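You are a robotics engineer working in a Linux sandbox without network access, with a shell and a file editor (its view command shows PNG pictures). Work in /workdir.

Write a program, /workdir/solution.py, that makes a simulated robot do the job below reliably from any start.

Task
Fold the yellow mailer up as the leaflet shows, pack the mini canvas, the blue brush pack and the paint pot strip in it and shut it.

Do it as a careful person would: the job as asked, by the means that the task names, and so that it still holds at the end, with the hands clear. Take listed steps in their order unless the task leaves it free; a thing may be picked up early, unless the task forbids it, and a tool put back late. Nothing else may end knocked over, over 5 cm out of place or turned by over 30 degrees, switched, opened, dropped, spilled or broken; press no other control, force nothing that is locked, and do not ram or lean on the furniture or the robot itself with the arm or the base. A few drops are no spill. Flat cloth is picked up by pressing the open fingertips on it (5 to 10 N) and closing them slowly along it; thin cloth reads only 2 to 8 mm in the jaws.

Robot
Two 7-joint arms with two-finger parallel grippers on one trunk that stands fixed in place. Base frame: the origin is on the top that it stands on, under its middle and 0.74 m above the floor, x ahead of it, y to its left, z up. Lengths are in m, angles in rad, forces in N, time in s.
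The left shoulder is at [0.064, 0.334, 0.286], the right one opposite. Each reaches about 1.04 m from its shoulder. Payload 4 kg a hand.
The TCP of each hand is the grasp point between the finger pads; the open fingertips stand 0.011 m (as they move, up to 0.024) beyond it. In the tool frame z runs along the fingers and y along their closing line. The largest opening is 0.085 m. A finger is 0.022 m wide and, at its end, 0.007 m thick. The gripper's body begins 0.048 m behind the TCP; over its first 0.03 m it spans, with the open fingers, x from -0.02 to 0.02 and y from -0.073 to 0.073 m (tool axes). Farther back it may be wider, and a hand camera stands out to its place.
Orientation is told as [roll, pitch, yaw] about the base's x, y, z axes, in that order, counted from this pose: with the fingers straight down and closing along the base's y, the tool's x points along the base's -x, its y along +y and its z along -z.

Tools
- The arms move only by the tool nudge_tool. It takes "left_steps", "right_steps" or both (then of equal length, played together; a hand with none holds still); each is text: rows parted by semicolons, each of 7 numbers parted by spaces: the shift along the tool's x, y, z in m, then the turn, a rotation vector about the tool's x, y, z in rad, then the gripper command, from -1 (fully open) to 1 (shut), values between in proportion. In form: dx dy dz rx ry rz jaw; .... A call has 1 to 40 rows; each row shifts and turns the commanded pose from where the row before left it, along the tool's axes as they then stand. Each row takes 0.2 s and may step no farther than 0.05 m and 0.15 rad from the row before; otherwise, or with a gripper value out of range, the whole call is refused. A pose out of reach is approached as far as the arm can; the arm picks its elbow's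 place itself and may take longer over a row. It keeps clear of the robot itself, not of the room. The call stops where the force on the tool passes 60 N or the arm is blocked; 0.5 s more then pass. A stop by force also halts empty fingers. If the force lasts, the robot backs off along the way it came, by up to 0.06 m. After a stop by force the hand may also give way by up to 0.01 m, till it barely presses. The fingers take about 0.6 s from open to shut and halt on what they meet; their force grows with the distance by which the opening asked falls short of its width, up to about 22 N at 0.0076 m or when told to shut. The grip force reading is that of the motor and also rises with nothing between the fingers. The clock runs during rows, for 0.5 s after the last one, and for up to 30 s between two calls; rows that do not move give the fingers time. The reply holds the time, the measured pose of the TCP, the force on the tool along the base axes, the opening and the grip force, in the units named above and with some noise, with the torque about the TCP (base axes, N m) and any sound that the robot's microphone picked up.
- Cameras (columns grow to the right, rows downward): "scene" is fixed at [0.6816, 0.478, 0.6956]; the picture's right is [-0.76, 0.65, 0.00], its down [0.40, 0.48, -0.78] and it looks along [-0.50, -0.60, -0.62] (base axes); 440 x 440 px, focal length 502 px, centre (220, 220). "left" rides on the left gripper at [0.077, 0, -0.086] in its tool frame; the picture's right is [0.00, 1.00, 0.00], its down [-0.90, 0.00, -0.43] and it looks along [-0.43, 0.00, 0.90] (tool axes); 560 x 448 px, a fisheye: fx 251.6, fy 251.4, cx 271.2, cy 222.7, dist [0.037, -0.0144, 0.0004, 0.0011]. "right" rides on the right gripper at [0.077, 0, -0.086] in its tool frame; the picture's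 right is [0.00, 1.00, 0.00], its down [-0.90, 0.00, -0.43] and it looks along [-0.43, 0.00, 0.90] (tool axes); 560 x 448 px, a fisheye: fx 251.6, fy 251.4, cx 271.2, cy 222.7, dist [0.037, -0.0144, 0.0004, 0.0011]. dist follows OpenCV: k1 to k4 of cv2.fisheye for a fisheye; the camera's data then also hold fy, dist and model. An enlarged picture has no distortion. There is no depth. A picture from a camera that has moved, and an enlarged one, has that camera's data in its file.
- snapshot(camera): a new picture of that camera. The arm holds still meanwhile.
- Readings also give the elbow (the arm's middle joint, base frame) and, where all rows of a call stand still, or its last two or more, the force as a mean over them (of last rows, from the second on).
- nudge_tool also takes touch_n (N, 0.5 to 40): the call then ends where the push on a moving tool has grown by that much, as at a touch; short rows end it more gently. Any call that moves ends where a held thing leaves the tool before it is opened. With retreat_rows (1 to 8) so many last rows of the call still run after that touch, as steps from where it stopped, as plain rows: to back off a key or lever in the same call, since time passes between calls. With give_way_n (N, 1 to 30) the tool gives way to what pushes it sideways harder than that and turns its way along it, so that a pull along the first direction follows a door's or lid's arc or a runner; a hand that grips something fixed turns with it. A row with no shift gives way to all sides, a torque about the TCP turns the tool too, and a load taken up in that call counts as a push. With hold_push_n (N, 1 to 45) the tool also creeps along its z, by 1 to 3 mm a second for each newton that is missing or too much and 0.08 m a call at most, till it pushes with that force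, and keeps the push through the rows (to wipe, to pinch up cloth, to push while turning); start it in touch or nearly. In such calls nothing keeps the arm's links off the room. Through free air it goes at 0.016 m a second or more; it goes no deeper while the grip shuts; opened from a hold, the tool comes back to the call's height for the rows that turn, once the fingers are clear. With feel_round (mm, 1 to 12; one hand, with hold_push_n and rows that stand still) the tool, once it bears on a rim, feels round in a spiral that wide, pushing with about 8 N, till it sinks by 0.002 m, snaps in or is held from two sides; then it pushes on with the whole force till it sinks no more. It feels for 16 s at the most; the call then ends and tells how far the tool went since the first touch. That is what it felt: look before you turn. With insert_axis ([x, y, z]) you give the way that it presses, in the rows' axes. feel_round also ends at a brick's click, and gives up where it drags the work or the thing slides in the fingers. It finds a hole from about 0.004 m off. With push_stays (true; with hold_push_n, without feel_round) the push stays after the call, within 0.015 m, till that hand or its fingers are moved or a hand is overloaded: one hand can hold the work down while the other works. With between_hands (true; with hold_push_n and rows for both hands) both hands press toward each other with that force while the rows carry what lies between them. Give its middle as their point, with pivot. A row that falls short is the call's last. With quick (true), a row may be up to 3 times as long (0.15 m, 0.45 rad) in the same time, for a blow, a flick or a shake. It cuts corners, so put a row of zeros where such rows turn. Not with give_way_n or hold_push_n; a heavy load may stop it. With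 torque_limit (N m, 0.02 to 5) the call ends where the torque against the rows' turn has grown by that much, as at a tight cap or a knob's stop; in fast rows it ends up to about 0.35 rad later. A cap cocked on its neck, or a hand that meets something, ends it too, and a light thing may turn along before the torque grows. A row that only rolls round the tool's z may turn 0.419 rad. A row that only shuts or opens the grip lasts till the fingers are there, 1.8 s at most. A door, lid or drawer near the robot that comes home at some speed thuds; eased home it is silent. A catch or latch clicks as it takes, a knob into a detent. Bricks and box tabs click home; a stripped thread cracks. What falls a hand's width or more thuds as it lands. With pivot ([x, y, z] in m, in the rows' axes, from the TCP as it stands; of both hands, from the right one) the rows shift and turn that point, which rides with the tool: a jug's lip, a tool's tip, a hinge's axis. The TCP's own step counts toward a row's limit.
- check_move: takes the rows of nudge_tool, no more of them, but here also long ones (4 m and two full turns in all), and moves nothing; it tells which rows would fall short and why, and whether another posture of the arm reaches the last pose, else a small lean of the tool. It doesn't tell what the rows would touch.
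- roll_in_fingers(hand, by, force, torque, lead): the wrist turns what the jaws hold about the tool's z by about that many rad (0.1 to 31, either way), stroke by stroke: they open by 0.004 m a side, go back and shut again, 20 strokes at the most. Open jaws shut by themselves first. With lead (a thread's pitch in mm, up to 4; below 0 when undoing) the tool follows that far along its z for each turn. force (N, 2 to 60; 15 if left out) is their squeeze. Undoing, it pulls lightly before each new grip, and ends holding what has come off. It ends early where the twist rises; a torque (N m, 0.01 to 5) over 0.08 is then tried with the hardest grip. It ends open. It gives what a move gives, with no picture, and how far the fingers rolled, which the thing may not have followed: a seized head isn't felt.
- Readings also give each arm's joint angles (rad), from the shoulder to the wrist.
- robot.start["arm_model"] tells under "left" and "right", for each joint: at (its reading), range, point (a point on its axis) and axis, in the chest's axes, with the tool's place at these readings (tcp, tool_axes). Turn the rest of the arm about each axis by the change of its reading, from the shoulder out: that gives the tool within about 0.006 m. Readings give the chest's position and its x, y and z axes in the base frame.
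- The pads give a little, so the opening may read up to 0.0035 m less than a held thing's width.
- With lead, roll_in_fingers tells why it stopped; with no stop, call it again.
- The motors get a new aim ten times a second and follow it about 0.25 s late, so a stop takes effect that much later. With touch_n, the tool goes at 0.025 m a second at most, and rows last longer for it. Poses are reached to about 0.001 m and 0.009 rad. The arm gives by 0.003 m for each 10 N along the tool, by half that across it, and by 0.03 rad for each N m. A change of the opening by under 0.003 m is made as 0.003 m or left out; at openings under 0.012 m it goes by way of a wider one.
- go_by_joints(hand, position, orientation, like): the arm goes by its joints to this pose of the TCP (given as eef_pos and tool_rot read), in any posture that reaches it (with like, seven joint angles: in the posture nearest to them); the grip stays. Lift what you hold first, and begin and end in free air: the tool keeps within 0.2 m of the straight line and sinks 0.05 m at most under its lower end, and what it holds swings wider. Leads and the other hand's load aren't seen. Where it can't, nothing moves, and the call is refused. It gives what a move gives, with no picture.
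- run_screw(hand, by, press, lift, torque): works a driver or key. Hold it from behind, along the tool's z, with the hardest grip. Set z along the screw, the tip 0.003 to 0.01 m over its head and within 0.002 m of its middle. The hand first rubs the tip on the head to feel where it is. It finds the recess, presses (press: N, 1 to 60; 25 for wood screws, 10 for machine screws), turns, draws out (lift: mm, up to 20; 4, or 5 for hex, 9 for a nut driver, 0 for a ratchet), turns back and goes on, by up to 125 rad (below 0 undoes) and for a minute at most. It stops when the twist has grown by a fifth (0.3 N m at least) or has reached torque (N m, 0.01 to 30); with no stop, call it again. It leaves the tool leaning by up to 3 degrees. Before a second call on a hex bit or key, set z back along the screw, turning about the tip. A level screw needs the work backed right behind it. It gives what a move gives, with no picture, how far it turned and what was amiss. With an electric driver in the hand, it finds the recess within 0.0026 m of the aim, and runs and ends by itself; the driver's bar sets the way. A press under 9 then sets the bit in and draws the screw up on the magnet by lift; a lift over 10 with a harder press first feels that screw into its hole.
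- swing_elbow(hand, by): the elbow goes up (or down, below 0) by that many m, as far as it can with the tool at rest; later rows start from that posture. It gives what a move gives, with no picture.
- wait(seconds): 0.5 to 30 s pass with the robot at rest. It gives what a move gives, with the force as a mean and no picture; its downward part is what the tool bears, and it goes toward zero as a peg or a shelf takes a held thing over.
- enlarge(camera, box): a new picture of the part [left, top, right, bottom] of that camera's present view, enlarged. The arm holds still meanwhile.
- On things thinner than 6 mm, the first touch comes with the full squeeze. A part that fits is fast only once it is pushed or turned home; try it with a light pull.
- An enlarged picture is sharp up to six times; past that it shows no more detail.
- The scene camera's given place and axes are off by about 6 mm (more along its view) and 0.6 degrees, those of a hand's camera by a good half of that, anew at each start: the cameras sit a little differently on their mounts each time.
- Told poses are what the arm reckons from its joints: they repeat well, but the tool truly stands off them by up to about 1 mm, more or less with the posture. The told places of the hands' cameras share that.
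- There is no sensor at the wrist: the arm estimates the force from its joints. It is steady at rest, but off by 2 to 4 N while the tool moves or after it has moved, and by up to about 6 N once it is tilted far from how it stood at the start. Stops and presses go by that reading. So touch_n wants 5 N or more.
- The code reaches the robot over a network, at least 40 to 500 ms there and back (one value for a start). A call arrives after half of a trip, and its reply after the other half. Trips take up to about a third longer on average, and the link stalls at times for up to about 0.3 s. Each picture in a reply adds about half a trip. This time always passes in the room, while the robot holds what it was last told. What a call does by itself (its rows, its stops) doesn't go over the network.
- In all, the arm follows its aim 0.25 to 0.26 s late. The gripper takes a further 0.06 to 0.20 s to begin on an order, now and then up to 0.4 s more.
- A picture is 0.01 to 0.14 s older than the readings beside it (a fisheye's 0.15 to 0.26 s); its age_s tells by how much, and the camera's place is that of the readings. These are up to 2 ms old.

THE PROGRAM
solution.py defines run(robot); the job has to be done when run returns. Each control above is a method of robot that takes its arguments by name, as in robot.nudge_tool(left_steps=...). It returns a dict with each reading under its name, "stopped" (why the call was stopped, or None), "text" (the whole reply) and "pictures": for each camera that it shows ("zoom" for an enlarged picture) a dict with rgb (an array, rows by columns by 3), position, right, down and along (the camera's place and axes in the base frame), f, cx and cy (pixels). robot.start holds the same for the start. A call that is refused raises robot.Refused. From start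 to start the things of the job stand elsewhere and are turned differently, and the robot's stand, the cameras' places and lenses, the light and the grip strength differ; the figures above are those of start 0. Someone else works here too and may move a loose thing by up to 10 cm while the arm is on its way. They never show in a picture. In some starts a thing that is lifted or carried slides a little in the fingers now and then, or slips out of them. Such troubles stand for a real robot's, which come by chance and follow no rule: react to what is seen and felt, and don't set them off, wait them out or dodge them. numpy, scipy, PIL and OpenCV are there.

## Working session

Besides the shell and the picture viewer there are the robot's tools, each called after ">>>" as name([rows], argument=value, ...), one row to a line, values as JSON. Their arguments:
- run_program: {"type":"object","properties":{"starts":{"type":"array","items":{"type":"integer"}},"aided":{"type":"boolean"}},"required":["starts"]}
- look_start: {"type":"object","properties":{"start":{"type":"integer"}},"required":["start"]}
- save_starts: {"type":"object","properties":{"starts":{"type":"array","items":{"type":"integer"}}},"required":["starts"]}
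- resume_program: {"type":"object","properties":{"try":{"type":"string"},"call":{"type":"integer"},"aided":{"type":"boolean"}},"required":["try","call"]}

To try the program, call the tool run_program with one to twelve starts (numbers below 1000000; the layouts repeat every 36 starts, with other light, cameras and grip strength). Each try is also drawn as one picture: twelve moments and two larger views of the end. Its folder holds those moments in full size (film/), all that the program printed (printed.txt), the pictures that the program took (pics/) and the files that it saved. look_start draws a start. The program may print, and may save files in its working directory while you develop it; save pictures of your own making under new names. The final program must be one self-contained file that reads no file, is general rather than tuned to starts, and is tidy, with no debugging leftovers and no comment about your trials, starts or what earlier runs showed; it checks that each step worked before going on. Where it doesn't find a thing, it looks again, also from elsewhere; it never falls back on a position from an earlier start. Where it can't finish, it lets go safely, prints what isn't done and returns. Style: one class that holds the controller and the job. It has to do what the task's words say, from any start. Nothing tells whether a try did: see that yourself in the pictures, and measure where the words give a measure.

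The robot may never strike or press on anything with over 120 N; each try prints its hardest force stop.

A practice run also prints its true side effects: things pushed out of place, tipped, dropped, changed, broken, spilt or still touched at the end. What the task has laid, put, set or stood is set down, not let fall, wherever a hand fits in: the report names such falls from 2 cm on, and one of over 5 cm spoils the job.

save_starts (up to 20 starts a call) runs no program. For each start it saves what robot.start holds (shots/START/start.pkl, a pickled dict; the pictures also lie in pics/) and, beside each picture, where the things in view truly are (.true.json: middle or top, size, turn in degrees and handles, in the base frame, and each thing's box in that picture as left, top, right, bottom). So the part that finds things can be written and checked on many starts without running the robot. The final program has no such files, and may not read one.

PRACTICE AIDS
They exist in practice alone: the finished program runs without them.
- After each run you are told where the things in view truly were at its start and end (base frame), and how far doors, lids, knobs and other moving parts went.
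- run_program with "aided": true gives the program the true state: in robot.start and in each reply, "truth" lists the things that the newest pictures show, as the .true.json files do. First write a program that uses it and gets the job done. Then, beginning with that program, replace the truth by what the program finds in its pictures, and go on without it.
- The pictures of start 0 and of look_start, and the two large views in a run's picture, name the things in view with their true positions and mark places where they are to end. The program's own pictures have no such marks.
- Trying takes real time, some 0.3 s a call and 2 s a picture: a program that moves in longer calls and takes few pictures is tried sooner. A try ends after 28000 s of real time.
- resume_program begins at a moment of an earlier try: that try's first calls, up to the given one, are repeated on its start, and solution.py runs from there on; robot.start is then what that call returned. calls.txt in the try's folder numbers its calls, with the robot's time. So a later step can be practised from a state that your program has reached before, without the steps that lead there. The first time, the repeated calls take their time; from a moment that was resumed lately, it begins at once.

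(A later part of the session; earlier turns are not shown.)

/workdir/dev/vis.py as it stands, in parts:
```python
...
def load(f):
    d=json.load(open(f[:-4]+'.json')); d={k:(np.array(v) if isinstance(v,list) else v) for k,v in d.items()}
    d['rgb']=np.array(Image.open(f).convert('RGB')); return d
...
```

>>> run_program(starts=[25,8], aided=true)

```text
start 25: the program ran to its end; ended at 69 s after 23 calls; force stops 0; side effects: kit box is still touched; kit box front is still touched; picture: runs/015_start25/film.png
truly, at the start (base frame, m): yellow mailer middle [0.285, -0.259, 0.002], turned 93.0 degrees; mini canvas middle [0.157, 0.208, 0.008], turned 128.0 degrees; yellow mailer inside top [0.281, -0.259, 0.003], turned 93.0 degrees; blue brush pack middle [0.159, -0.722, 0.008], turned -36.0 degrees; paint pot strip middle [0.128, 0.024, 0.009], turned 48.0 degrees; yellow mailer left inner wall middle [0.297, -0.48, 0.002], turned to 0.0 degrees (shut 90.0, open 0.0); yellow mailer left front ear middle [0.392, -0.382, 0.002], turned to -0.0 degrees (shut 90.0, open 0.0); yellow mailer left wall top middle [0.294, -0.44, 0.002], turned to 0.0 degrees (shut 90.0, open 0.0); yellow mailer right front ear middle [0.378, -0.124, 0.002], turned to -0.0 degrees (shut 90.0, open 0.0); yellow mailer left outer wall middle [0.292, -0.399, 0.002], turned to -0.0 degrees (shut 90.0, open 0.0); yellow mailer front wall middle [0.386, -0.253, 0.002], turned to 0.0 degrees (shut 90.0, open 0.0); yellow mailer right wall top middle [0.275, -0.077, 0.002], turned to 0.0 degrees (shut 90.0, open 0.0); yellow mailer right inner wall middle [0.273, -0.037, 0.002], turned to 0.0 degrees (shut 90.0, open 0.0); yellow mailer right outer wall middle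 [0.277, -0.118, 0.002], turned to -0.0 degrees (shut 90.0, open 0.0); yellow mailer left back ear middle [0.192, -0.393, 0.002], turned to 0.0 degrees (shut 90.0, open 0.0)
truly, at the end (base frame, m): yellow mailer middle [0.28, -0.262, 0.002], turned 91.0 degrees; mini canvas middle [0.157, 0.208, 0.008], turned 128.0 degrees; yellow mailer inside top [0.276, -0.262, 0.003], turned 91.0 degrees; blue brush pack middle [0.159, -0.722, 0.008], turned -36.0 degrees; paint pot strip middle [0.128, 0.024, 0.009], turned 48.0 degrees; yellow mailer front wall middle [0.351, -0.261, 0.038], turned to 78.9 degrees (shut 90.0, open 0.0); yellow mailer back wall middle [0.178, -0.263, 0.002], turned to 0.0 degrees (shut 90.0, open 0.0); yellow mailer left front ear middle [0.357, -0.389, 0.036], turned to -11.2 degrees (shut 90.0, open 0.0); yellow mailer right outer wall middle [0.278, -0.121, 0.002], turned to 0.0 degrees (shut 90.0, open 0.0); yellow mailer right back ear middle [0.178, -0.134, 0.002], turned to 0.0 degrees (shut 90.0, open 0.0); yellow mailer right front ear middle [0.355, -0.133, 0.036], turned to -11.2 degrees (shut 90.0, open 0.0); yellow mailer right wall top middle [0.277, -0.08, 0.002], turned to -0.0 degrees (shut 90.0, open 0.0); yellow mailer left outer wall middle [0.281, -0.403, 0.002], turned to 0.0 degrees (shut 90.0, open 0.0); yellow mailer lid middle [0.078, -0.264, 0.002], turned to -0.0 degrees (shut 90.0, open 0.0); yellow mailer left back ear middle [0.181, -0.392, 0.002], turned to 0.0 degrees (shut 90.0, open 0.0); yellow mailer right inner wall middle [0.277, -0.04, 0.002], turned to -0.0 degrees (shut 90.0, open 0.0)
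truly, parts that move: yellow mailer left inner wall turns from 90 (shut) to 0 (open) degrees: 0 at the start, 0 to 0 on the way, 0 at the end; yellow mailer left front ear turns from 90 (shut) to 0 (open) degrees: -0 at the start, -20.2 to -0 on the way, -11.2 at the end; yellow mailer left wall top turns from 90 (shut) to 0 (open) degrees: 0 at the start, 0 to 0 on the way, -0 at the end; yellow mailer right front ear turns from 90 (shut) to 0 (open) degrees: -0 at the start, -20.2 to -0 on the way, -11.2 at the end; yellow mailer left outer wall turns from 90 (shut) to 0 (open) degrees: -0 at the start, -0 to -0 on the way, 0 at the end; yellow mailer front wall turns from 90 (shut) to 0 (open) degrees: 0 at the start, 0 to 145.2 on the way, 78.9 at the end; yellow mailer right wall top turns from 90 (shut) to 0 (open) degrees: 0 at the start, 0 to 0 on the way, -0 at the end; yellow mailer right inner wall turns from 90 (shut) to 0 (open) degrees: 0 at the start, 0 to 0 on the way, -0 at the end
[-0.8 -0.7  7.4] F [ 3.4  0.4 11.2] w 0.0857  
       {} ([0.285, -0.259, 0.002], 93.0, 0)
 19.1 r glide 0.24 [ 0.1   1.04  0.09  1.09 -0.06  1.81  0.03] p [ -49.9 -182.7  115.3] err [ 0.1 -0.  -0.6] F [1.7 1.9 0. ] w 0.0  
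        q [-0.091, 1.073, -0.365, 1.077, 0.204, 1.819, -0.204]
 21.2 r under p [ -51.1 -157.    20.4] err [-1.1  0.1 -0.8] F [ 1.8 -0.8 -2.7] w 0.0  
       {'fw': 10.5} ([0.284, -0.259, 0.002], 93.0, 0)
 22.6 r 35 p [ -51.  -141.1   46.6] err [-1.  -1.9 -0.5] F [-2.2 -2.3 -0.8] w 0.0  
       {'fw': 30.6, 'bw': 1.1} ([0.281, -0.261, 0.003], 92.0, 1)
 24.2 r back 5 p [ -50.9 -149.7   16.1] err [-0.9 -0.3 -0.6] F [ 1.4 -0.2  0.2] w 0.0  
       {'fw': 11.9} ([0.281, -0.261, 0.002], 92.0, 0)
 26.5 r 60 p [ -51.1 -120.7   65.7] err [-1.1 -0.7 -0.1] F [-2.3 -4.8 -0.2] w 0.0  
       {'fw': 53.4} ([0.28, -0.261, 0.002], 91.0, 0)
 28.7 r back 5 p [ -50.  -149.1   16.1] err [ 0.   0.3 -0.6] F [1.4 0.1 0.3] w 0.0  
       {'fw': 24.2} ([0.28, -0.261, 0.002], 91.0, 0)
 31.7 r 100 p [-49.6 -79.4  75.1] err [ 0.4 -1.   0.8] F [ 2.2 -3.5  0.7] w 0.0  
       {'fw': 92.1} ([0.28, -0.262, 0.002], 91.0, 0)
 34.3 r back 25 p [ -50.  -144.3   37.7] err [-0.   0.1  0.1] F [-0.6 -0.3  0.6] w 0.0  
       {'fw': 45.3} ([0.28, -0.262, 0.002], 91.0, 0)
 37.0 r 100 p [-50.  -78.8  74.8] err [ 0.  -0.4  0.5] F [ 0.5 -3.   0.5] w 0.0  
       {'fw': 92.5} ([0.28, -0.262, 0.002], 91.0, 0)
 47.8 r  p [-50.1 -78.7  74.8] err None F [ 0.3 -2.9  0.7] w 0.0  
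       {'fw': 92.5} ([0.28, -0.262, 0.002], 91.0, 0)
 50.5 r back 25 p [ -50.  -144.7   37.3] err [-0.  -0.3 -0.3] F [-1.3 -0.1  1.6] w 0.0  
       {'fw': 53.2} ([0.28, -0.262, 0.002], 91.0, 0)
 53.7 r 130 p [-49.9 -49.6  62.8] err [ 0.1 -0.6  1.2] F [ 1.7 -4.8  2.5] w 0.0  
       {'fw': 123.0} ([0.28, -0.262, 0.002], 91.0, 0)
 56.4 r back 55 p [ -50.3 -124.6   63.2] err [-0.3 -0.2  0.4] F [2.1 0.3 0.7] w 0.0  
       {'fw': 62.7} ([0.28, -0.262, 0.002], 91.0, 0)
 59.7 r 160 p [-50.  -34.3  48.1] err [ 0.  -4.5 12.3] F [ 2.  -6.3 30.7] w 0.0  
       {'fw': 145.2, 'lfe': -20.2, 'rfe': -20.2} ([0.28, -0.262, 0.002], 91.0, 0)
 62.3 r back 85 p [-49.9 -94.4  75.5] err [0.1 0.2 0.9] F [ 1.3 -0.7  0.3] w 0.0  
       {'fw': 78.9, 'lfe': -11.2, 'rfe': -11.2} ([0.28, -0.262, 0.002], 91.0, 0)
 62.3 l  p [37.9 36.3 13.3] err None F [ 0.8  2.5 10.9] w 0.0857  
       {'fw': 78.9, 'lfe': -11.2, 'rfe': -11.2} ([0.28, -0.262, 0.002], 91.0, 0)
       {'fw': 78.9, 'lfe': -11.2, 'rfe': -11.2} ([0.28, -0.262, 0.002], 91.0, 0)

start 8: the program ran to its end; ended at 12 s after 12 calls; force stops 0; side effects: none; picture: runs/015_start8/film.png
truly, at the start (base frame, m): yellow mailer middle [0.345, -0.198, 0.002], turned 94.0 degrees; mini canvas middle [0.012, 0.147, 0.008], turned 63.0 degrees; yellow mailer inside top [0.341, -0.198, 0.003], turned 94.0 degrees; blue brush pack middle [0.234, -0.572, 0.008], turned 86.0 degrees; paint pot strip middle [0.278, 0.128, 0.009], turned -149.0 degrees; yellow mailer right front ear middle [0.436, -0.062, 0.002], turned to -0.0 degrees (shut 90.0, open 0.0); yellow mailer front wall middle [0.446, -0.19, 0.002], turned to 0.0 degrees (shut 90.0, open 0.0); yellow mailer left inner wall middle [0.361, -0.419, 0.002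], turned to 0.0 degrees (shut 90.0, open 0.0); yellow mailer left wall top middle [0.358, -0.379, 0.002], turned to 0.0 degrees (shut 90.0, open 0.0); yellow mailer right outer wall middle [0.335, -0.057, 0.002], turned to -0.0 degrees (shut 90.0, open 0.0); yellow mailer right wall top middle [0.332, -0.016, 0.002], turned to 0.0 degrees (shut 90.0, open 0.0); yellow mailer right inner wall middle [0.329, 0.024, 0.002], turned to 0.0 degrees (shut 90.0, open 0.0); yellow mailer left front ear middle [0.454, -0.319, 0.002], turned to -0.0 degrees (shut 90.0, open 0.0); yellow mailer left outer wall middle [0.355, -0.338, 0.002], turned to -0.0 degrees (shut 90.0, open 0.0); yellow mailer left back ear middle [0.254, -0.333, 0.002], turned to 0.0 degrees (shut 90.0, open 0.0); yellow mailer right back ear middle [0.236, -0.076, 0.002], turned to 0.0 degrees (shut 90.0, open 0.0)
truly, at the end (base frame, m): yellow mailer middle [0.345, -0.198, 0.002], turned 94.0 degrees; mini canvas middle [0.012, 0.147, 0.008], turned 63.0 degrees; yellow mailer inside top [0.341, -0.198, 0.003], turned 94.0 degrees; blue brush pack middle [0.234, -0.572, 0.008], turned 86.0 degrees; paint pot strip middle [0.278, 0.128, 0.009], turned -149.0 degrees; yellow mailer left inner wall middle [0.361, -0.419, 0.002], turned to 0.0 degrees (shut 90.0, open 0.0); yellow mailer left wall top middle [0.358, -0.379, 0.002], turned to 0.0 degrees (shut 90.0, open 0.0); yellow mailer left front ear middle [0.454, -0.319, 0.002], turned to -0.0 degrees (shut 90.0, open 0.0); yellow mailer left outer wall middle [0.355, -0.338, 0.002], turned to -0.0 degrees (shut 90.0, open 0.0); yellow mailer right lid wing middle [0.135, -0.092, 0.002], turned to 0.0 degrees (shut 90.0, open 0.0); yellow mailer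 left back ear middle [0.254, -0.333, 0.002], turned to 0.0 degrees (shut 90.0, open 0.0); yellow mailer right back ear middle [0.236, -0.076, 0.002], turned to 0.0 degrees (shut 90.0, open 0.0); yellow mailer front wall middle [0.446, -0.19, 0.002], turned to 0.0 degrees (shut 90.0, open 0.0); yellow mailer right inner wall middle [0.329, 0.024, 0.002], turned to 0.0 degrees (shut 90.0, open 0.0)
truly, parts that move: yellow mailer right front ear turns from 90 (shut) to 0 (open) degrees: -0 at the start, -0 to -0 on the way, -0 at the end; yellow mailer front wall turns from 90 (shut) to 0 (open) degrees: 0 at the start, 0 to 0 on the way, 0 at the end; yellow mailer left inner wall turns from 90 (shut) to 0 (open) degrees: 0 at the start, 0 to 0 on the way, 0 at the end; yellow mailer left wall top turns from 90 (shut) to 0 (open) degrees: 0 at the start, 0 to 0 on the way, 0 at the end; yellow mailer right outer wall turns from 90 (shut) to 0 (open) degrees: -0 at the start, -0 to -0 on the way, -0 at the end; yellow mailer right wall top turns from 90 (shut) to 0 (open) degrees: 0 at the start, 0 to 0 on the way, 0 at the end; yellow mailer right inner wall turns from 90 (shut) to 0 (open) degrees: 0 at the start, 0 to 0 on the way, 0 at the end; yellow mailer left front ear turns from 90 (shut) to 0 (open) degrees: -0 at the start, -0 to -0 on the way, -0 at the end
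  0.9 r  p [-308.7  -83.1  299.5] err [-0.2  0.6 -0.5] F [ 0.7 -0.6  0. ] w 0.0853  
  8.6 l glide 0.48 [ 0.99 -0.25 -0.56  2.05 -0.14  1.31 -1.51] p [340.  301.7 300.3] err [ 0.1 -0.3  0.3] F [-0.8  1.4  0.1] w 0.0  
        q [1.281, -0.22, -0.36, 2.054, -0.079, 1.297, -1.611]
[0, 0, 0.03] 11 left hand would fall short: row 4, 5, 6, 7, 8, 9, 10, 11 (row 4: the arm would meet the robot's body; short by 0.006 m and 0.0 rad; no clear posture reaches the last pose from here)
[0.06, 0.0, 0.03] 11 left hand would fall short: row 10, 11 (row 10: the arm would meet the robot's body; short by 0.006 m and 0.0 rad; no clear posture reaches the last pose from here)
[0.1, 0, 0.03] 11 every row is in reach
[0.0, 0.08, 0.03] 9 left hand would fall short: row 8, 9 (row 8: the arm would meet the robot's body; short by 0.039 m and 0.0 rad; no clear posture reaches the last pose from here)
[-0.1, 0, 0.03] 12 left hand would fall short: row 3, 4, 5, 6, 7, 8, 9, 10, 11, 12 (row 3: the arm would meet the robot's body; short by 0.025 m and 0.0 rad; no clear posture reaches the last pose from here; it does with the tool turned by [0.524, 0.0, 0.0] rad about the base axes)
[0, 0, 0.2] 7 left hand would fall short: row 4, 5, 6, 7 (row 4: the arm would meet the robot's body; short by 0.006 m and 0.0 rad; no clear posture reaches the last pose from here)
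[0.06, -0.33, 0.03] 19 left hand would fall short: row 10, 11, 12, 13, 14, 15, 16, 17, 18, 19 (row 10: the arm would meet the other arm; short by 0.018 m and 0.0 rad; no clear posture reaches the last pose from here)
[0.06, -0.22, 0.03] 16 left hand would fall short: row 10, 11, 12, 13, 14, 15, 16 (row 10: the arm would meet the other arm; short by 0.018 m and 0.0 rad; no clear posture reaches the last pose from here; it does with the tool turned by [-0.192, -0.192, 0.0] rad about the base axes)
 11.6 l  p [340.5 309.9 300.1] err [ 0.1 -0.1  0.1] F [-3.4  0.2  0.9] w 0.0  
       {} ([0.345, -0.198, 0.002], 94.0, 0)
```

```bash
cd /workdir; ls; ls dev runs; cat dev/lib0.py dev/kin.py dev/lib1.py
```

```text
dev
pics
runs
shots
solution.py
start0
dev:
kin.py
layouts.py
lib0.py
lib1.py
mont.py
vis.py

runs:
003_start8
004_start5
005_start5
006_start7
007_start7
008_start5
009_start5
010_start5
011_start25
012_start25
013_start1
013_start25
014_start25
015_start25
015_start8
import numpy as np, cv2
from scipy.spatial.transform import Rotation as Rot
np.set_printoptions(precision=4,suppress=True,linewidth=200)
R0=np.diag([-1.,1,-1])
def Rof(rpy): return Rot.from_euler('xyz',rpy).as_matrix()@R0
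def rpy_of(R): return Rot.from_matrix(R@R0.T).as_euler('xyz')
def rv(v): return Rot.from_rotvec(v).as_matrix()
def Rz(a): return rv([0,0,a])
def Rx(a): return rv([a,0,0])
def Ry(a): return rv([0,a,0])
D=np.pi/180
def txt(rows): return '; '.join(' '.join('%.5f'%v for v in r) for r in rows)
class B:
    def __init__(s,robot):
        s.r=robot; s.last=robot.start; s.jaw={'left':-1,'right':-1}; s.T={}; s.upd(robot.start); s.n=0
        s.cmd={h:s.pose(h) for h in s.jaw}
    def upd(s,r):
        if 'left_eef_pos' in r: s.last=r
        s.seen={t['name'].replace('yellow mailer ',''):t for t in r.get('truth',[])}
        s.T.update(s.seen); return r
    def pose(s,h): return np.array(s.last[h+'_eef_pos']),Rof(s.last[h+'_tool_rot'])
    def frame(s):
        m=s.T['yellow mailer']; s.c=np.array(m['centre'][:2]+[0.]); s.M=Rz(m['yaw']*D)
    def W(s,p): return s.c+s.M@np.array(p,float)
    def L(s,p): return s.M.T@(np.array(p,float)-s.c)
    def rows(s,h,way,step=0.04,rs=0.14):
        p,R=s.cmd[h]; out=[]
        for (q,Q,j) in way:
            q=np.array(q,float)
            w=Rot.from_matrix(R.T@Q).as_rotvec()
            n=max(1,int(np.ceil(max(np.linalg.norm(q-p)/step,np.linalg.norm(w)/rs))))
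            d=(q-p)/n
            for i in range(n):
                out.append(list(R.T@d)+list(w/n)+[j]); R=R@rv(w/n)
            p=q
        s.cmd[h]=(p,R)
        return out
    def path(s,h,way,step=0.04,tag='',**k):
        rows=s.rows(h,way,step); s.jaw[h]=way[-1][2]
        for i in range(0,len(rows),40):
            r=s.upd(s.r.nudge_tool(**{h+'_steps':txt(rows[i:i+40])},**k))
            if r['stopped'] or 'out of reach' in r['text']: s.cmd[h]=s.pose(h); break
        if k: s.cmd[h]=s.pose(h)
        s.show(h,tag,way[-1][0]); return r
    def show(s,h,tag='',aim=None):
        r=s.last; p,R=s.pose(h)
        print('%5.1f %s %s'%(r['t'],h[0],tag),'p',np.round(s.L(p)*1000,1),'err',None if aim is None else np.round(s.M.T@(p-aim)*1000,1),'F',np.round(s.M.T@r[h+'_contact_force'],1),'w',r[h+'_gripper_width'],(r['stopped'] or '')[:75], [l[:90] for l in r['text'].split('\n') if not l.startswith(('t:','left_','right_','left joints','right joints','chest','stop'))] or '')
    def go(s,h,p,R=None,j=None,step=0.04,**k):
        if R is None: R=s.cmd[h][1]
        if j is None: j=s.jaw[h]
        return s.path(h,[(p,R,j)],step,**k)
    def angles(s):
        m=s.seen.get('yellow mailer')
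        print('      ',{''.join(w[0] for w in k.split()):t['now'] for k,t in s.seen.items() if 'now' in t and abs(t['now'])>0.5}, m and (m['centre'],m['yaw'],m['tilt']))
    def snap(s,c='scene'):
        r=s.upd(s.r.snapshot(camera=c)); s.angles(); return r
def tool(M,xdir,zdir=(0,0,-1)):
    z=np.array(zdir,float); z/=np.linalg.norm(z); x=np.array(xdir,float); x=x-z*(x@z); x/=np.linalg.norm(x)
    return M@np.column_stack([x,np.cross(z,x),z])
TIP=0.0242
import numpy as np
def rot(axis,a):
    x,y,z=axis; c,s=np.cos(a),np.sin(a); t=1-c
    return np.array([[c+x*x*t,x*y*t-z*s,x*z*t+y*s],[x*y*t+z*s,c+y*y*t,y*z*t-x*s],[x*z*t-y*s,y*z*t+x*s,c+z*z*t]])
def logr(R):
    v=0.5*np.array([R[2,1]-R[1,2],R[0,2]-R[2,0],R[1,0]-R[0,1]]); s=np.linalg.norm(v); c=(np.trace(R)-1)/2
    if s<1e-6 and c<0:
        a=(R+np.eye(3))/2; k=np.argmax(np.diag(a)); return np.pi*a[k]/np.sqrt(a[k,k])
    return v*(np.arctan2(s,c)/s if s>1e-9 else 1)
class Arm:
    def __init__(s,m,chest):
        s.at=np.array(m['at']); s.lim=np.array(m['range']); s.pt=np.array(m['point'])+chest
        s.ax=np.array(m['axis']); s.ax/=np.linalg.norm(s.ax,axis=1)[:,None]
        s.tcp=np.array(m['tcp'])+chest; u,_,v=np.linalg.svd(np.array(m['tool_axes']).T); s.R=u@v
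    def fk(s,q):
        R=np.eye(3); t=np.zeros(3); P=[];A=[]
        for i in range(7):
            P.append(R@s.pt[i]+t); A.append(R@s.ax[i])
            Q=rot(s.ax[i],q[i]-s.at[i]); t=t+R@(s.pt[i]-Q@s.pt[i]); R=R@Q
        return R@s.tcp+t,R@s.R,np.array(P),np.array(A)
    def ik(s,p,R,q,it=40,center=0.0):
        q=np.array(q,float); mid=s.lim.mean(1); half=(s.lim[:,1]-s.lim[:,0])/2
        for k in range(it):
            pp,RR,P,A=s.fk(q)
            e=np.r_[p-pp,0.3*logr(R@RR.T)]
            J=np.vstack([np.cross(A,pp-P).T,0.3*A.T])
            Ji=J.T@np.linalg.inv(J@J.T+1e-5*np.eye(6))
            dq=Ji@e
            if center and k<it-8:
                g=-((q-mid)/half)**7/half
                dq+=center*(g-Ji@(J@g))
            elif np.linalg.norm(e)<2e-5: break
            q=np.clip(q+dq*min(1,0.4/(np.abs(dq).max()+1e-9)),s.lim[:,0],s.lim[:,1])
        return q,np.linalg.norm(e)
    def margin(s,q): return np.minimum(q-s.lim[:,0],s.lim[:,1]-q).min()
def postures(arm,p,R,n=12,seed=0):
    rng=np.random.default_rng(seed); out=[]
    sh=arm.pt[1]; w=p-R[:,2]*0.31; az=np.arctan2(w[1]-sh[1],w[0]-sh[0])*arm.ax[0][2]
    for k in range(n):
        q0=np.array([az+rng.uniform(-1,1),rng.uniform(-0.2,0.8),rng.uniform(-1,1),1.9,rng.uniform(-1,1),1.0,rng.uniform(-2.5,2.5)])
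        q,e=arm.ik(p,R,q0,center=0.3)
        if e<1e-3: out.append((arm.margin(q)+1.0*arm.fk(q)[2][3][2],q))
    out.sort(key=lambda t:-t[0]); return [q for _,q in out]
def jgo(s,h,p,R):
    if not hasattr(s,'arm'): s.arm={k:Arm(s.r.start['arm_model'][k],np.array(s.r.start['chest position'])) for k in ('left','right')}
    qs=postures(s.arm[h],np.array(p),R)
    r=s.upd(s.r.go_by_joints(hand=h,position=[float(v) for v in p],orientation=[float(v) for v in rpy_of(R)],like=[float(v) for v in qs[0]]))
    s.show(h,'jgo %s %s'%(np.round(qs[0],2),r[h+'_joint angles']),np.array(p))
B.jgo=jgo
def hold(s,h,n=12,rows=8,stay=True):
    j=s.jaw[h]; k={'push_stays':True} if stay else {}
    s.upd(s.r.nudge_tool(**{h+'_steps':txt([[0]*6+[j]]*rows)},hold_push_n=n,**k)); s.show(h,'hold')
B.hold=hold
Z=np.array([0,0,1.])
def finger(s,h0,u,th,r,al,cam=1,off=0.0017):
    """TCP pose with the leading tip edge at radius r, angle th about the hinge h0 (mailer frame)"""
    u=np.array(u,float); e=u*np.cos(th*D)+Z*np.sin(th*D); n=u*np.sin(th*D)-Z*np.cos(th*D)
    P=np.array(h0)+e*r+n*off
    z=-Z*np.cos(al*D)-u*np.sin(al*D); f=-u*np.cos(al*D)+Z*np.sin(al*D)
    return s.W(P-z*TIP-f*0.011),tool(s.M,f*cam,z),1
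B.finger=finger
def arms(s):
    if not hasattr(s,'arm'): s.arm={k:Arm(s.r.start['arm_model'][k],np.array(s.r.start['chest position'])) for k in ('left','right')}
    return s.arm
def follow(arm,q,way):
    m=arm.margin(q)
    for p,R,_ in way:
        p0,R0_,_,_=arm.fk(q); w=logr(R0_.T@R); n=max(1,int(np.linalg.norm(p-p0)/0.05),int(np.linalg.norm(w)/0.2))
        for k in range(1,n+1):
            q,e=arm.ik(p0+(p-p0)*k/n,R0_@rv(w*k/n),q,it=8)
            m=min(m,arm.margin(q)) if e<1e-3 else -1
            if m<0: return q,m
    return q,m
def glide(s,h,way,j=None):
    arm=arms(s)[h]; q0=np.array(s.last[h+'_joint angles']); p,R,_=way[0]
    if j is None: j=way[0][2]
    c=[(min(follow(arm,q,way[1:])[1],0.4)+arm.fk(q)[2][3][2]*0.5-0.02*np.abs(q-q0).sum(),q) for q in postures(arm,np.array(p),R,8)]
    sc,q1=max(c,key=lambda t:t[0])
    n=max(2,int(np.abs(q1-q0).max()/0.12)+1)
    w=[arm.fk(q0+(q1-q0)*k/n)[:2]+(j,) for k in range(1,n)]+[(p,R,j)]
    s.path(h,w,0.049,tag='glide %.2f %s'%(follow(arm,q1,way[1:])[1],np.round(q1,2))); print('        q',s.last[h+'_joint angles'])
B.glide=glide
```

```bash
cd /workdir; cat dev/vis.py dev/mont.py; sed -n '/^def run/,$p' solution.py; ls shots/0 shots/0/pics; cat shots/0/pics/000_scene.true.json | head -150
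```

```text
import numpy as np, cv2, json
from PIL import Image
def load(f):
    d=json.load(open(f[:-4]+'.json')); d={k:(np.array(v) if isinstance(v,list) else v) for k,v in d.items()}
    d['rgb']=np.array(Image.open(f).convert('RGB')); return d
def project(pic,P):
    d=np.asarray(P,float)-pic['position']
    x,y,z=d@pic['right'],d@pic['down'],d@pic['along']
    if pic.get('model')=='fisheye':
        r=np.hypot(x,y)+1e-12; th=np.arctan2(r,z); k=pic['dist']; t2=th*th
        s=th*(1+t2*(k[0]+t2*(k[1]+t2*(k[2]+t2*k[3]))))/r
        u,v=pic['cx']+pic['f']*s*x,pic['cy']+pic['fy']*s*y
        bad=th>1.15
    else:
        u,v=pic['cx']+pic['f']*x/np.maximum(z,1e-6),pic['cy']+pic['f']*y/np.maximum(z,1e-6); bad=z<=0.001
    return np.stack([np.where(bad,-1e4,u),np.where(bad,-1e4,v)],-1)
def ortho(pic,c,yaw,xr,yr,res,z=0.003):
    xs=np.arange(xr[0],xr[1],res); ys=np.arange(yr[1],yr[0],-res)
    X,Y=np.meshgrid(xs,ys); cs,sn=np.cos(yaw),np.sin(yaw)
    P=np.stack([c[0]+cs*X-sn*Y,c[1]+sn*X+cs*Y,np.full_like(X,z)],-1)
    uv=project(pic,P).astype(np.float32)
    return cv2.remap(pic['rgb'],uv[...,0]-0.5,uv[...,1]-0.5,cv2.INTER_CUBIC)
import sys
from PIL import Image, ImageDraw
def mont(fs,out,cols=3,w=None):
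    ims=[Image.open(f).convert('RGB') for f in fs]
    if w: ims=[i.resize((w,int(i.height*w/i.width)),Image.LANCZOS) for i in ims]
    W=max(i.width for i in ims);H=max(i.height for i in ims)
    M=Image.new('RGB',(W*min(cols,len(ims)),H*((len(ims)+cols-1)//cols)))
    for k,(i,f) in enumerate(zip(ims,fs)):
        ImageDraw.Draw(i).text((3,3),f.split('/')[-1],fill=(255,0,0))
        M.paste(i,((k%cols)*W,(k//cols)*H))
    M.save(out)
if __name__=='__main__':
    mont(sys.argv[3:],'/tmp/m.png',int(sys.argv[1]),int(sys.argv[2]) or None)
def run(robot):
    b=B(robot); b.frame(); W=b.W; M=b.M
    if b.c[0]>0.33:
        R=tool(np.eye(3),[1,0,0])
        b.go('right',[0.45,-0.5,0.3])
        b.glide('left',[(np.array([0.02,0.12,0.3]),R,1)])
        for tgt in ([0,0,0.03],[0.06,0.0,0.03],[0.1,0,0.03],[0.0,0.08,0.03],[-0.1,0,0.03],[0,0,0.2],[0.06,-0.33,0.03],[0.06,-0.22,0.03]):
            c=b.cmd['left']
            rows=b.rows('left',[(np.array([tgt[0],tgt[1],0.3]),R,1),(np.array(tgt),R,1)]); b.cmd['left']=c
            r=robot.check_move(left_steps=txt(rows)); print(tgt,len(rows),r['text'][:300])
        R=tool(np.eye(3),[0,1,0],[0,-0.0,-1])
        b.go('left',[0.012,0.12,0.3]); b.snap('left')
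        return
    b.go('right',[0.45,-0.5,0.3],j=1)
    R=tool(M,[0,1,0])
    b.glide('left',[(W([0.04,0.035,0.15]),R,-1),(W([0.04,0.035,0.015]),R,-1)])
    b.go('left',W([0.04,0.035,0.02]))
    b.go('left',W([0.04,0.035,0.006]),step=0.005)
    b.snap(); b.frame()
    h0=[-0.05,-0.0635,0.0015]; u=[0,-1,0]; L=0.0755
    p,R,_=b.finger(h0,u,-8,L+0.02,45,-1)
    way=[(p+[0,0,0.12],R,1),(p,R,1),b.finger(h0,u,-6,L-0.004,45,-1),b.finger(h0,u,10,L-0.006,45,-1)]
    b.glide('right',way+[b.finger(h0,u,150,0.06,40,-1)])
    b.path('right',way,tag='under'); b.angles()
    lo=15
    for top in (35,60,100,100,130,160):
        b.path('right',[b.finger(h0,u,a,0.062,40,-1) for a in list(range(lo,top,10))+[top]],tag=str(top)); b.angles()
        if lo==25 and top==100: b.upd(robot.wait(seconds=10)); b.show('right'); b.angles()
        lo=max(5,top-75)
        b.path('right',[b.finger(h0,u,a,0.062,40,-1) for a in list(range(top,lo,-10))+[lo]],tag='back %d'%lo); b.angles()
    b.show('left')
    b.upd(robot.wait(seconds=5)); b.angles()
    b.snap()
shots/0:
pics
start.pkl

shots/0/pics:
000_left.json
000_left.png
000_left.true.json
000_right.json
000_right.png
000_right.true.json
000_scene.json
000_scene.png
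000_scene.true.json
{"time_s": 0.0, "things": [{"name": "yellow mailer", "centre": [0.253, -0.16, 0.002], "size": [0.206, 0.128, 0.003], "yaw": 97.0, "tilt": 0, "foot_top_z": [0.0, 0.003], "box": [120, 211, 235, 289]}, {"name": "mini canvas", "centre": [0.065, 0.102, 0.008], "size": [0.08, 0.054, 0.016], "yaw": 143.0, "tilt": 0, "foot_top_z": [0.0, 0.016], "box": [314, 258, 363, 286]}, {"name": "yellow mailer inside", "top": [0.249, -0.16, 0.003], "size": [0.162, 0.101], "yaw": 97.0}, {"name": "blue brush pack", "centre": [0.238, -0.532, 0.008], "size": [0.14, 0.034, 0.016], "yaw": -179.0, "tilt": 0, "foot_top_z": [0.0, 0.016], "box": [62, 151, 119, 182]}, {"name": "paint pot strip", "centre": [0.295, 0.196, 0.009], "size": [0.143, 0.027, 0.018], "yaw": -57.0, "tilt": 0, "foot_top_z": [0.0, 0.018], "box": [246, 352, 337, 390]}, {"name": "yellow mailer front wall", "centre": [0.353, -0.147, 0.002], "moves": "turns", "axis": [0.13, -0.99, 0.0], "pivot": [0.316, -0.152, 0.002], "now": 0.0, "shut_open": [90.0, 0.0], "box": [91, 241, 189, 312]}, {"name": "yellow mailer right front ear", "centre": [0.336, -0.019, 0.002], "handles": [[0.329, 0.003, 0.002]], "moves": "turns", "axis": [0.99, 0.13, 0.0], "pivot": [0.342, -0.048, 0.002], "now": -0.0, "shut_open": [90.0, 0.0], "box": [161, 290, 210, 324]}, {"name": "yellow mailer left inner wall", "centre": [0.281, -0.38, 0.002], "handles": [[0.285, -0.409, 0.002]], "moves": "turns", "axis": [-0.99, -0.13, 0.0], "pivot": [0.276, -0.343, 0.002], "now": 0.0, "shut_open": [90.0, 0.0], "box": [78, 186, 140, 223]}, {"name": "yellow mailer left front ear", "centre": [0.369, -0.275, 0.002], "handles": [[0.368, -0.298, 0.002]], "moves": "turns", "axis": [-0.99, -0.13, 0.0], "pivot": [0.367, -0.246, 0.002], "now": -0.0, "shut_open": [90.0, 0.0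], "box": [81, 229, 119, 259]}, {"name": "yellow mailer left wall top", "centre": [0.276, -0.34, 0.002], "moves": "turns", "axis": [-0.99, -0.13, 0.0], "pivot": [0.275, -0.337, 0.002], "now": 0.0, "shut_open": [90.0, 0.0], "box": [97, 198, 142, 224]}, {"name": "yellow mailer left outer wall", "centre": [0.271, -0.3, 0.002], "moves": "turns", "axis": [-0.99, -0.13, 0.0], "pivot": [0.266, -0.262, 0.002], "now": -0.0, "shut_open": [90.0, 0.0], "box": [97, 198, 165, 240]}, {"name": "yellow mailer right outer wall", "centre": [0.235, -0.02, 0.002], "moves": "turns", "axis": [0.99, 0.13, 0.0], "pivot": [0.24, -0.057, 0.002], "now": -0.0, "shut_open": [90.0, 0.0], "box": [190, 254, 266, 311]}]}
```

View /workdir/start0/pics/000_scene.png

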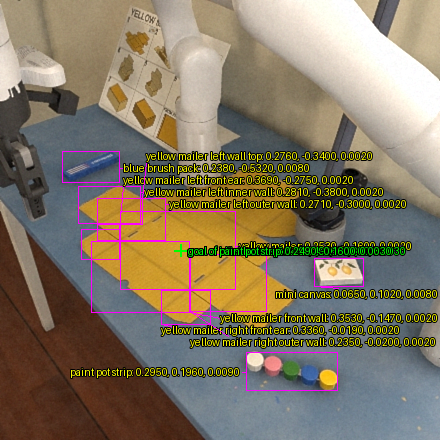

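```bash
cd /workdir; ls runs/015_start25 runs/015_start25/* pics; cat runs/015_start25/printed.txt; cat dev/layouts.py; python3 - <<'E'
import pickle
d=pickle.load(open('shots/0/start.pkl','rb'))
print(d.keys())
print(d['text'][:3000])
E
```

```text
runs/015_start25/calls.txt
runs/015_start25/film.png
runs/015_start25/printed.txt
runs/015_start25/solution.py

pics:

runs/015_start25:
calls.txt
film
film.png
pics
printed.txt
solution.py

runs/015_start25/film:
00_0s.png
01_6s.png
02_8s.png
03_17s.png
04_23s.png
05_29s.png
06_48s.png
07_54s.png
08_60s.png
09_68s.png
10_68s.png
11_69s.png

runs/015_start25/pics:
000_left.json
000_left.png
000_right.json
000_right.png
000_scene.json
000_scene.png
006_scene.json
006_scene.png
032_scene.json
032_scene.png
  1.5 r  p [-249.  -151.8  300.1] err [0.3 0.4 0.1] F [ 0.5 -1.2  0. ] w 0.0  
  4.8 l glide 0.87 [ 1.11  0.8  -0.27  1.2   0.21  1.17  1.71] p [ 40.1  34.8 149.6] err [ 0.1 -0.2 -0.4] F [-0.3  0.7  0.5] w 0.0853  
        q [1.154, 0.787, -0.173, 1.206, 0.136, 1.162, 1.754]
  6.5 l  p [39.5 34.5 20.1] err [-0.5 -0.5  0.1] F [-1.2 -1.1 -0.6] w 0.0853  
  8.0 l  p [39.2 34.3 13.4] err [-0.8 -0.7  7.4] F [ 3.4  0.4 11.2] w 0.0857  
       {} ([0.285, -0.259, 0.002], 93.0, 0)
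 19.1 r glide 0.24 [ 0.1   1.04  0.09  1.09 -0.06  1.81  0.03] p [ -49.9 -182.7  115.3] err [ 0.1 -0.  -0.6] F [1.7 1.9 0. ] w 0.0  
        q [-0.091, 1.073, -0.365, 1.077, 0.204, 1.819, -0.204]
 21.2 r under p [ -51.1 -157.    20.4] err [-1.1  0.1 -0.8] F [ 1.8 -0.8 -2.7] w 0.0  
       {'fw': 10.5} ([0.284, -0.259, 0.002], 93.0, 0)
 22.6 r 35 p [ -51.  -141.1   46.6] err [-1.  -1.9 -0.5] F [-2.2 -2.3 -0.8] w 0.0  
       {'fw': 30.6, 'bw': 1.1} ([0.281, -0.261, 0.003], 92.0, 1)
 24.2 r back 5 p [ -50.9 -149.7   16.1] err [-0.9 -0.3 -0.6] F [ 1.4 -0.2  0.2] w 0.0  
       {'fw': 11.9} ([0.281, -0.261, 0.002], 92.0, 0)
 26.5 r 60 p [ -51.1 -120.7   65.7] err [-1.1 -0.7 -0.1] F [-2.3 -4.8 -0.2] w 0.0  
       {'fw': 53.4} ([0.28, -0.261, 0.002], 91.0, 0)
 28.7 r back 5 p [ -50.  -149.1   16.1] err [ 0.   0.3 -0.6] F [1.4 0.1 0.3] w 0.0  
       {'fw': 24.2} ([0.28, -0.261, 0.002], 91.0, 0)
 31.7 r 100 p [-49.6 -79.4  75.1] err [ 0.4 -1.   0.8] F [ 2.2 -3.5  0.7] w 0.0  
       {'fw': 92.1} ([0.28, -0.262, 0.002], 91.0, 0)
 34.3 r back 25 p [ -50.  -144.3   37.7] err [-0.   0.1  0.1] F [-0.6 -0.3  0.6] w 0.0  
       {'fw': 45.3} ([0.28, -0.262, 0.002], 91.0, 0)
 37.0 r 100 p [-50.  -78.8  74.8] err [ 0.  -0.4  0.5] F [ 0.5 -3.   0.5] w 0.0  
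       {'fw': 92.5} ([0.28, -0.262, 0.002], 91.0, 0)
 47.8 r  p [-50.1 -78.7  74.8] err None F [ 0.3 -2.9  0.7] w 0.0  
       {'fw': 92.5} ([0.28, -0.262, 0.002], 91.0, 0)
 50.5 r back 25 p [ -50.  -144.7   37.3] err [-0.  -0.3 -0.3] F [-1.3 -0.1  1.6] w 0.0  
       {'fw': 53.2} ([0.28, -0.262, 0.002], 91.0, 0)
 53.7 r 130 p [-49.9 -49.6  62.8] err [ 0.1 -0.6  1.2] F [ 1.7 -4.8  2.5] w 0.0  
       {'fw': 123.0} ([0.28, -0.262, 0.002], 91.0, 0)
 56.4 r back 55 p [ -50.3 -124.6   63.2] err [-0.3 -0.2  0.4] F [2.1 0.3 0.7] w 0.0  
       {'fw': 62.7} ([0.28, -0.262, 0.002], 91.0, 0)
 59.7 r 160 p [-50.  -34.3  48.1] err [ 0.  -4.5 12.3] F [ 2.  -6.3 30.7] w 0.0  
       {'fw': 145.2, 'lfe': -20.2, 'rfe': -20.2} ([0.28, -0.262, 0.002], 91.0, 0)
 62.3 r back 85 p [-49.9 -94.4  75.5] err [0.1 0.2 0.9] F [ 1.3 -0.7  0.3] w 0.0  
       {'fw': 78.9, 'lfe': -11.2, 'rfe': -11.2} ([0.28, -0.262, 0.002], 91.0, 0)
 62.3 l  p [37.9 36.3 13.3] err None F [ 0.8  2.5 10.9] w 0.0857  
       {'fw': 78.9, 'lfe': -11.2, 'rfe': -11.2} ([0.28, -0.262, 0.002], 91.0, 0)
       {'fw': 78.9, 'lfe': -11.2, 'rfe': -11.2} ([0.28, -0.262, 0.002], 91.0, 0)
import sys,pickle; sys.path.insert(0,'dev')
from vis import *
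res=0.0035; xr=(-0.85,0.85); yr=(-0.3,0.7)
tiles=[]
for s in range(36):
    d=pickle.load(open(f'shots/{s}/start.pkl','rb'))
    acc=None
    for c in ('scene','left','right'):
        o=ortho(d['pictures'][c],(0,0),-np.pi/2,xr,yr,res,0)
        if acc is None: acc=o
        else:
            o16=o.astype(int)
            m=((o16[...,2]>o16[...,0]+10)|((o16[...,0]>o16[...,2]+70)&(o16[...,1]>o16[...,2]+50)))|(acc.sum(-1)==0)
            acc[m]=o[m]
    acc=np.ascontiguousarray(acc)
    def px(x,y): return int((-y-xr[0])/res),int((yr[1]-x)/res)
    for p in ((0,0),(0.06,0.33),(0.06,-0.33)): cv2.circle(acc,px(*p),int(0.046/res),(255,0,0),1)
    cv2.putText(acc,str(s),(5,20),0,0.7,(255,255,255),2)
    tiles.append(acc)
for k in range(2):
    T=tiles[k*18:k*18+18]+[tiles[0]*0]*2
    Image.fromarray(np.vstack([np.hstack(T[i*4:i*4+4]) for i in range(5)])).save(f'/tmp/m{k}.png')
dict_keys(['stopped', 'text', 't', 'left_eef_pos', 'left_tool_rot', 'left_contact_force', 'left_wrist_torque', 'left_gripper_width', 'left_grip_force', 'left_joint angles', 'left_elbow', 'right_eef_pos', 'right_tool_rot', 'right_contact_force', 'right_wrist_torque', 'right_gripper_width', 'right_grip_force', 'right_joint angles', 'right_elbow', 'chest position', 'chest axes', 'pictures', 'arm_model'])
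t: 0.0
left_eef_pos: [0.5383, -0.0754, 0.3184]
left_tool_rot: [0.0, 0.0, 0.0]
left_contact_force: [0.0, 0.0, 0.0]
left_wrist_torque: [0.0, 0.0, 0.0]
left_gripper_width: 0.085
left_grip_force: 0.1
left_joint angles: [0.717, 0.862, 0.072, 0.487, -0.056, 1.792, 2.457]
left_elbow: [0.3049, 0.1238, 0.559]
right_eef_pos: [0.3955, -0.5675, 0.3231]
right_tool_rot: [0.0, 0.0, 0.0]
right_contact_force: [0.0, 0.0, 0.0]
right_wrist_torque: [0.0, 0.0, 0.0]
right_gripper_width: 0.085
right_grip_force: 0.0
right_joint angles: [-0.278, 0.251, 0.449, 1.532, -0.11, 1.381, -2.409]
right_elbow: [0.1619, -0.3651, 0.6932]
chest position: [0.0002, -0.0, 0.2857]
chest axes: [[1.0, 0.0, 0.0], [0.0, 1.0, 0.0], [0.0, 0.0, 1.0]]
```

```bash
cd /workdir; python3 dev/layouts.py; ls runs/003_start8/pics runs/004_start5/pics runs/005_start5/pics
```

```text
runs/003_start8/pics:
000_left.json
000_left.png
000_right.json
000_right.png
000_scene.json
000_scene.png
001_zoom.json
001_zoom.png
002_zoom.json
002_zoom.png
003_zoom.json
003_zoom.png
004_zoom.json
004_zoom.png
005_zoom.json
005_zoom.png

runs/004_start5/pics:
000_left.json
000_left.png
000_right.json
000_right.png
000_scene.json
000_scene.png
002_left.json
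002_left.png
003_zoom.json
003_zoom.png
004_zoom.json
004_zoom.png
005_zoom.json
005_zoom.png
006_zoom.json
006_zoom.png
007_zoom.json
007_zoom.png
008_zoom.json
008_zoom.png
009_zoom.json
009_zoom.png
010_zoom.json
010_zoom.png
011_zoom.json
011_zoom.png
015_left.json
015_left.png
016_zoom.json
016_zoom.png

runs/005_start5/pics:
000_left.json
000_left.png
000_right.json
000_right.png
000_scene.json
000_scene.png
002_left.json
002_left.png
003_zoom.json
003_zoom.png
004_zoom.json
004_zoom.png
005_zoom.json
005_zoom.png
006_zoom.json
006_zoom.png
007_zoom.json
007_zoom.png
008_zoom.json
008_zoom.png
009_zoom.json
009_zoom.png
010_zoom.json
010_zoom.png
011_zoom.json
011_zoom.png
017_left.json
017_left.png
018_zoom.json
018_zoom.png
020_left.json
020_left.png
021_zoom.json
021_zoom.png
024_left.json
024_left.png
025_zoom.json
025_zoom.png
027_left.json
027_left.png
028_zoom.json
028_zoom.png
031_left.json
031_left.png
032_zoom.json
032_zoom.png
```

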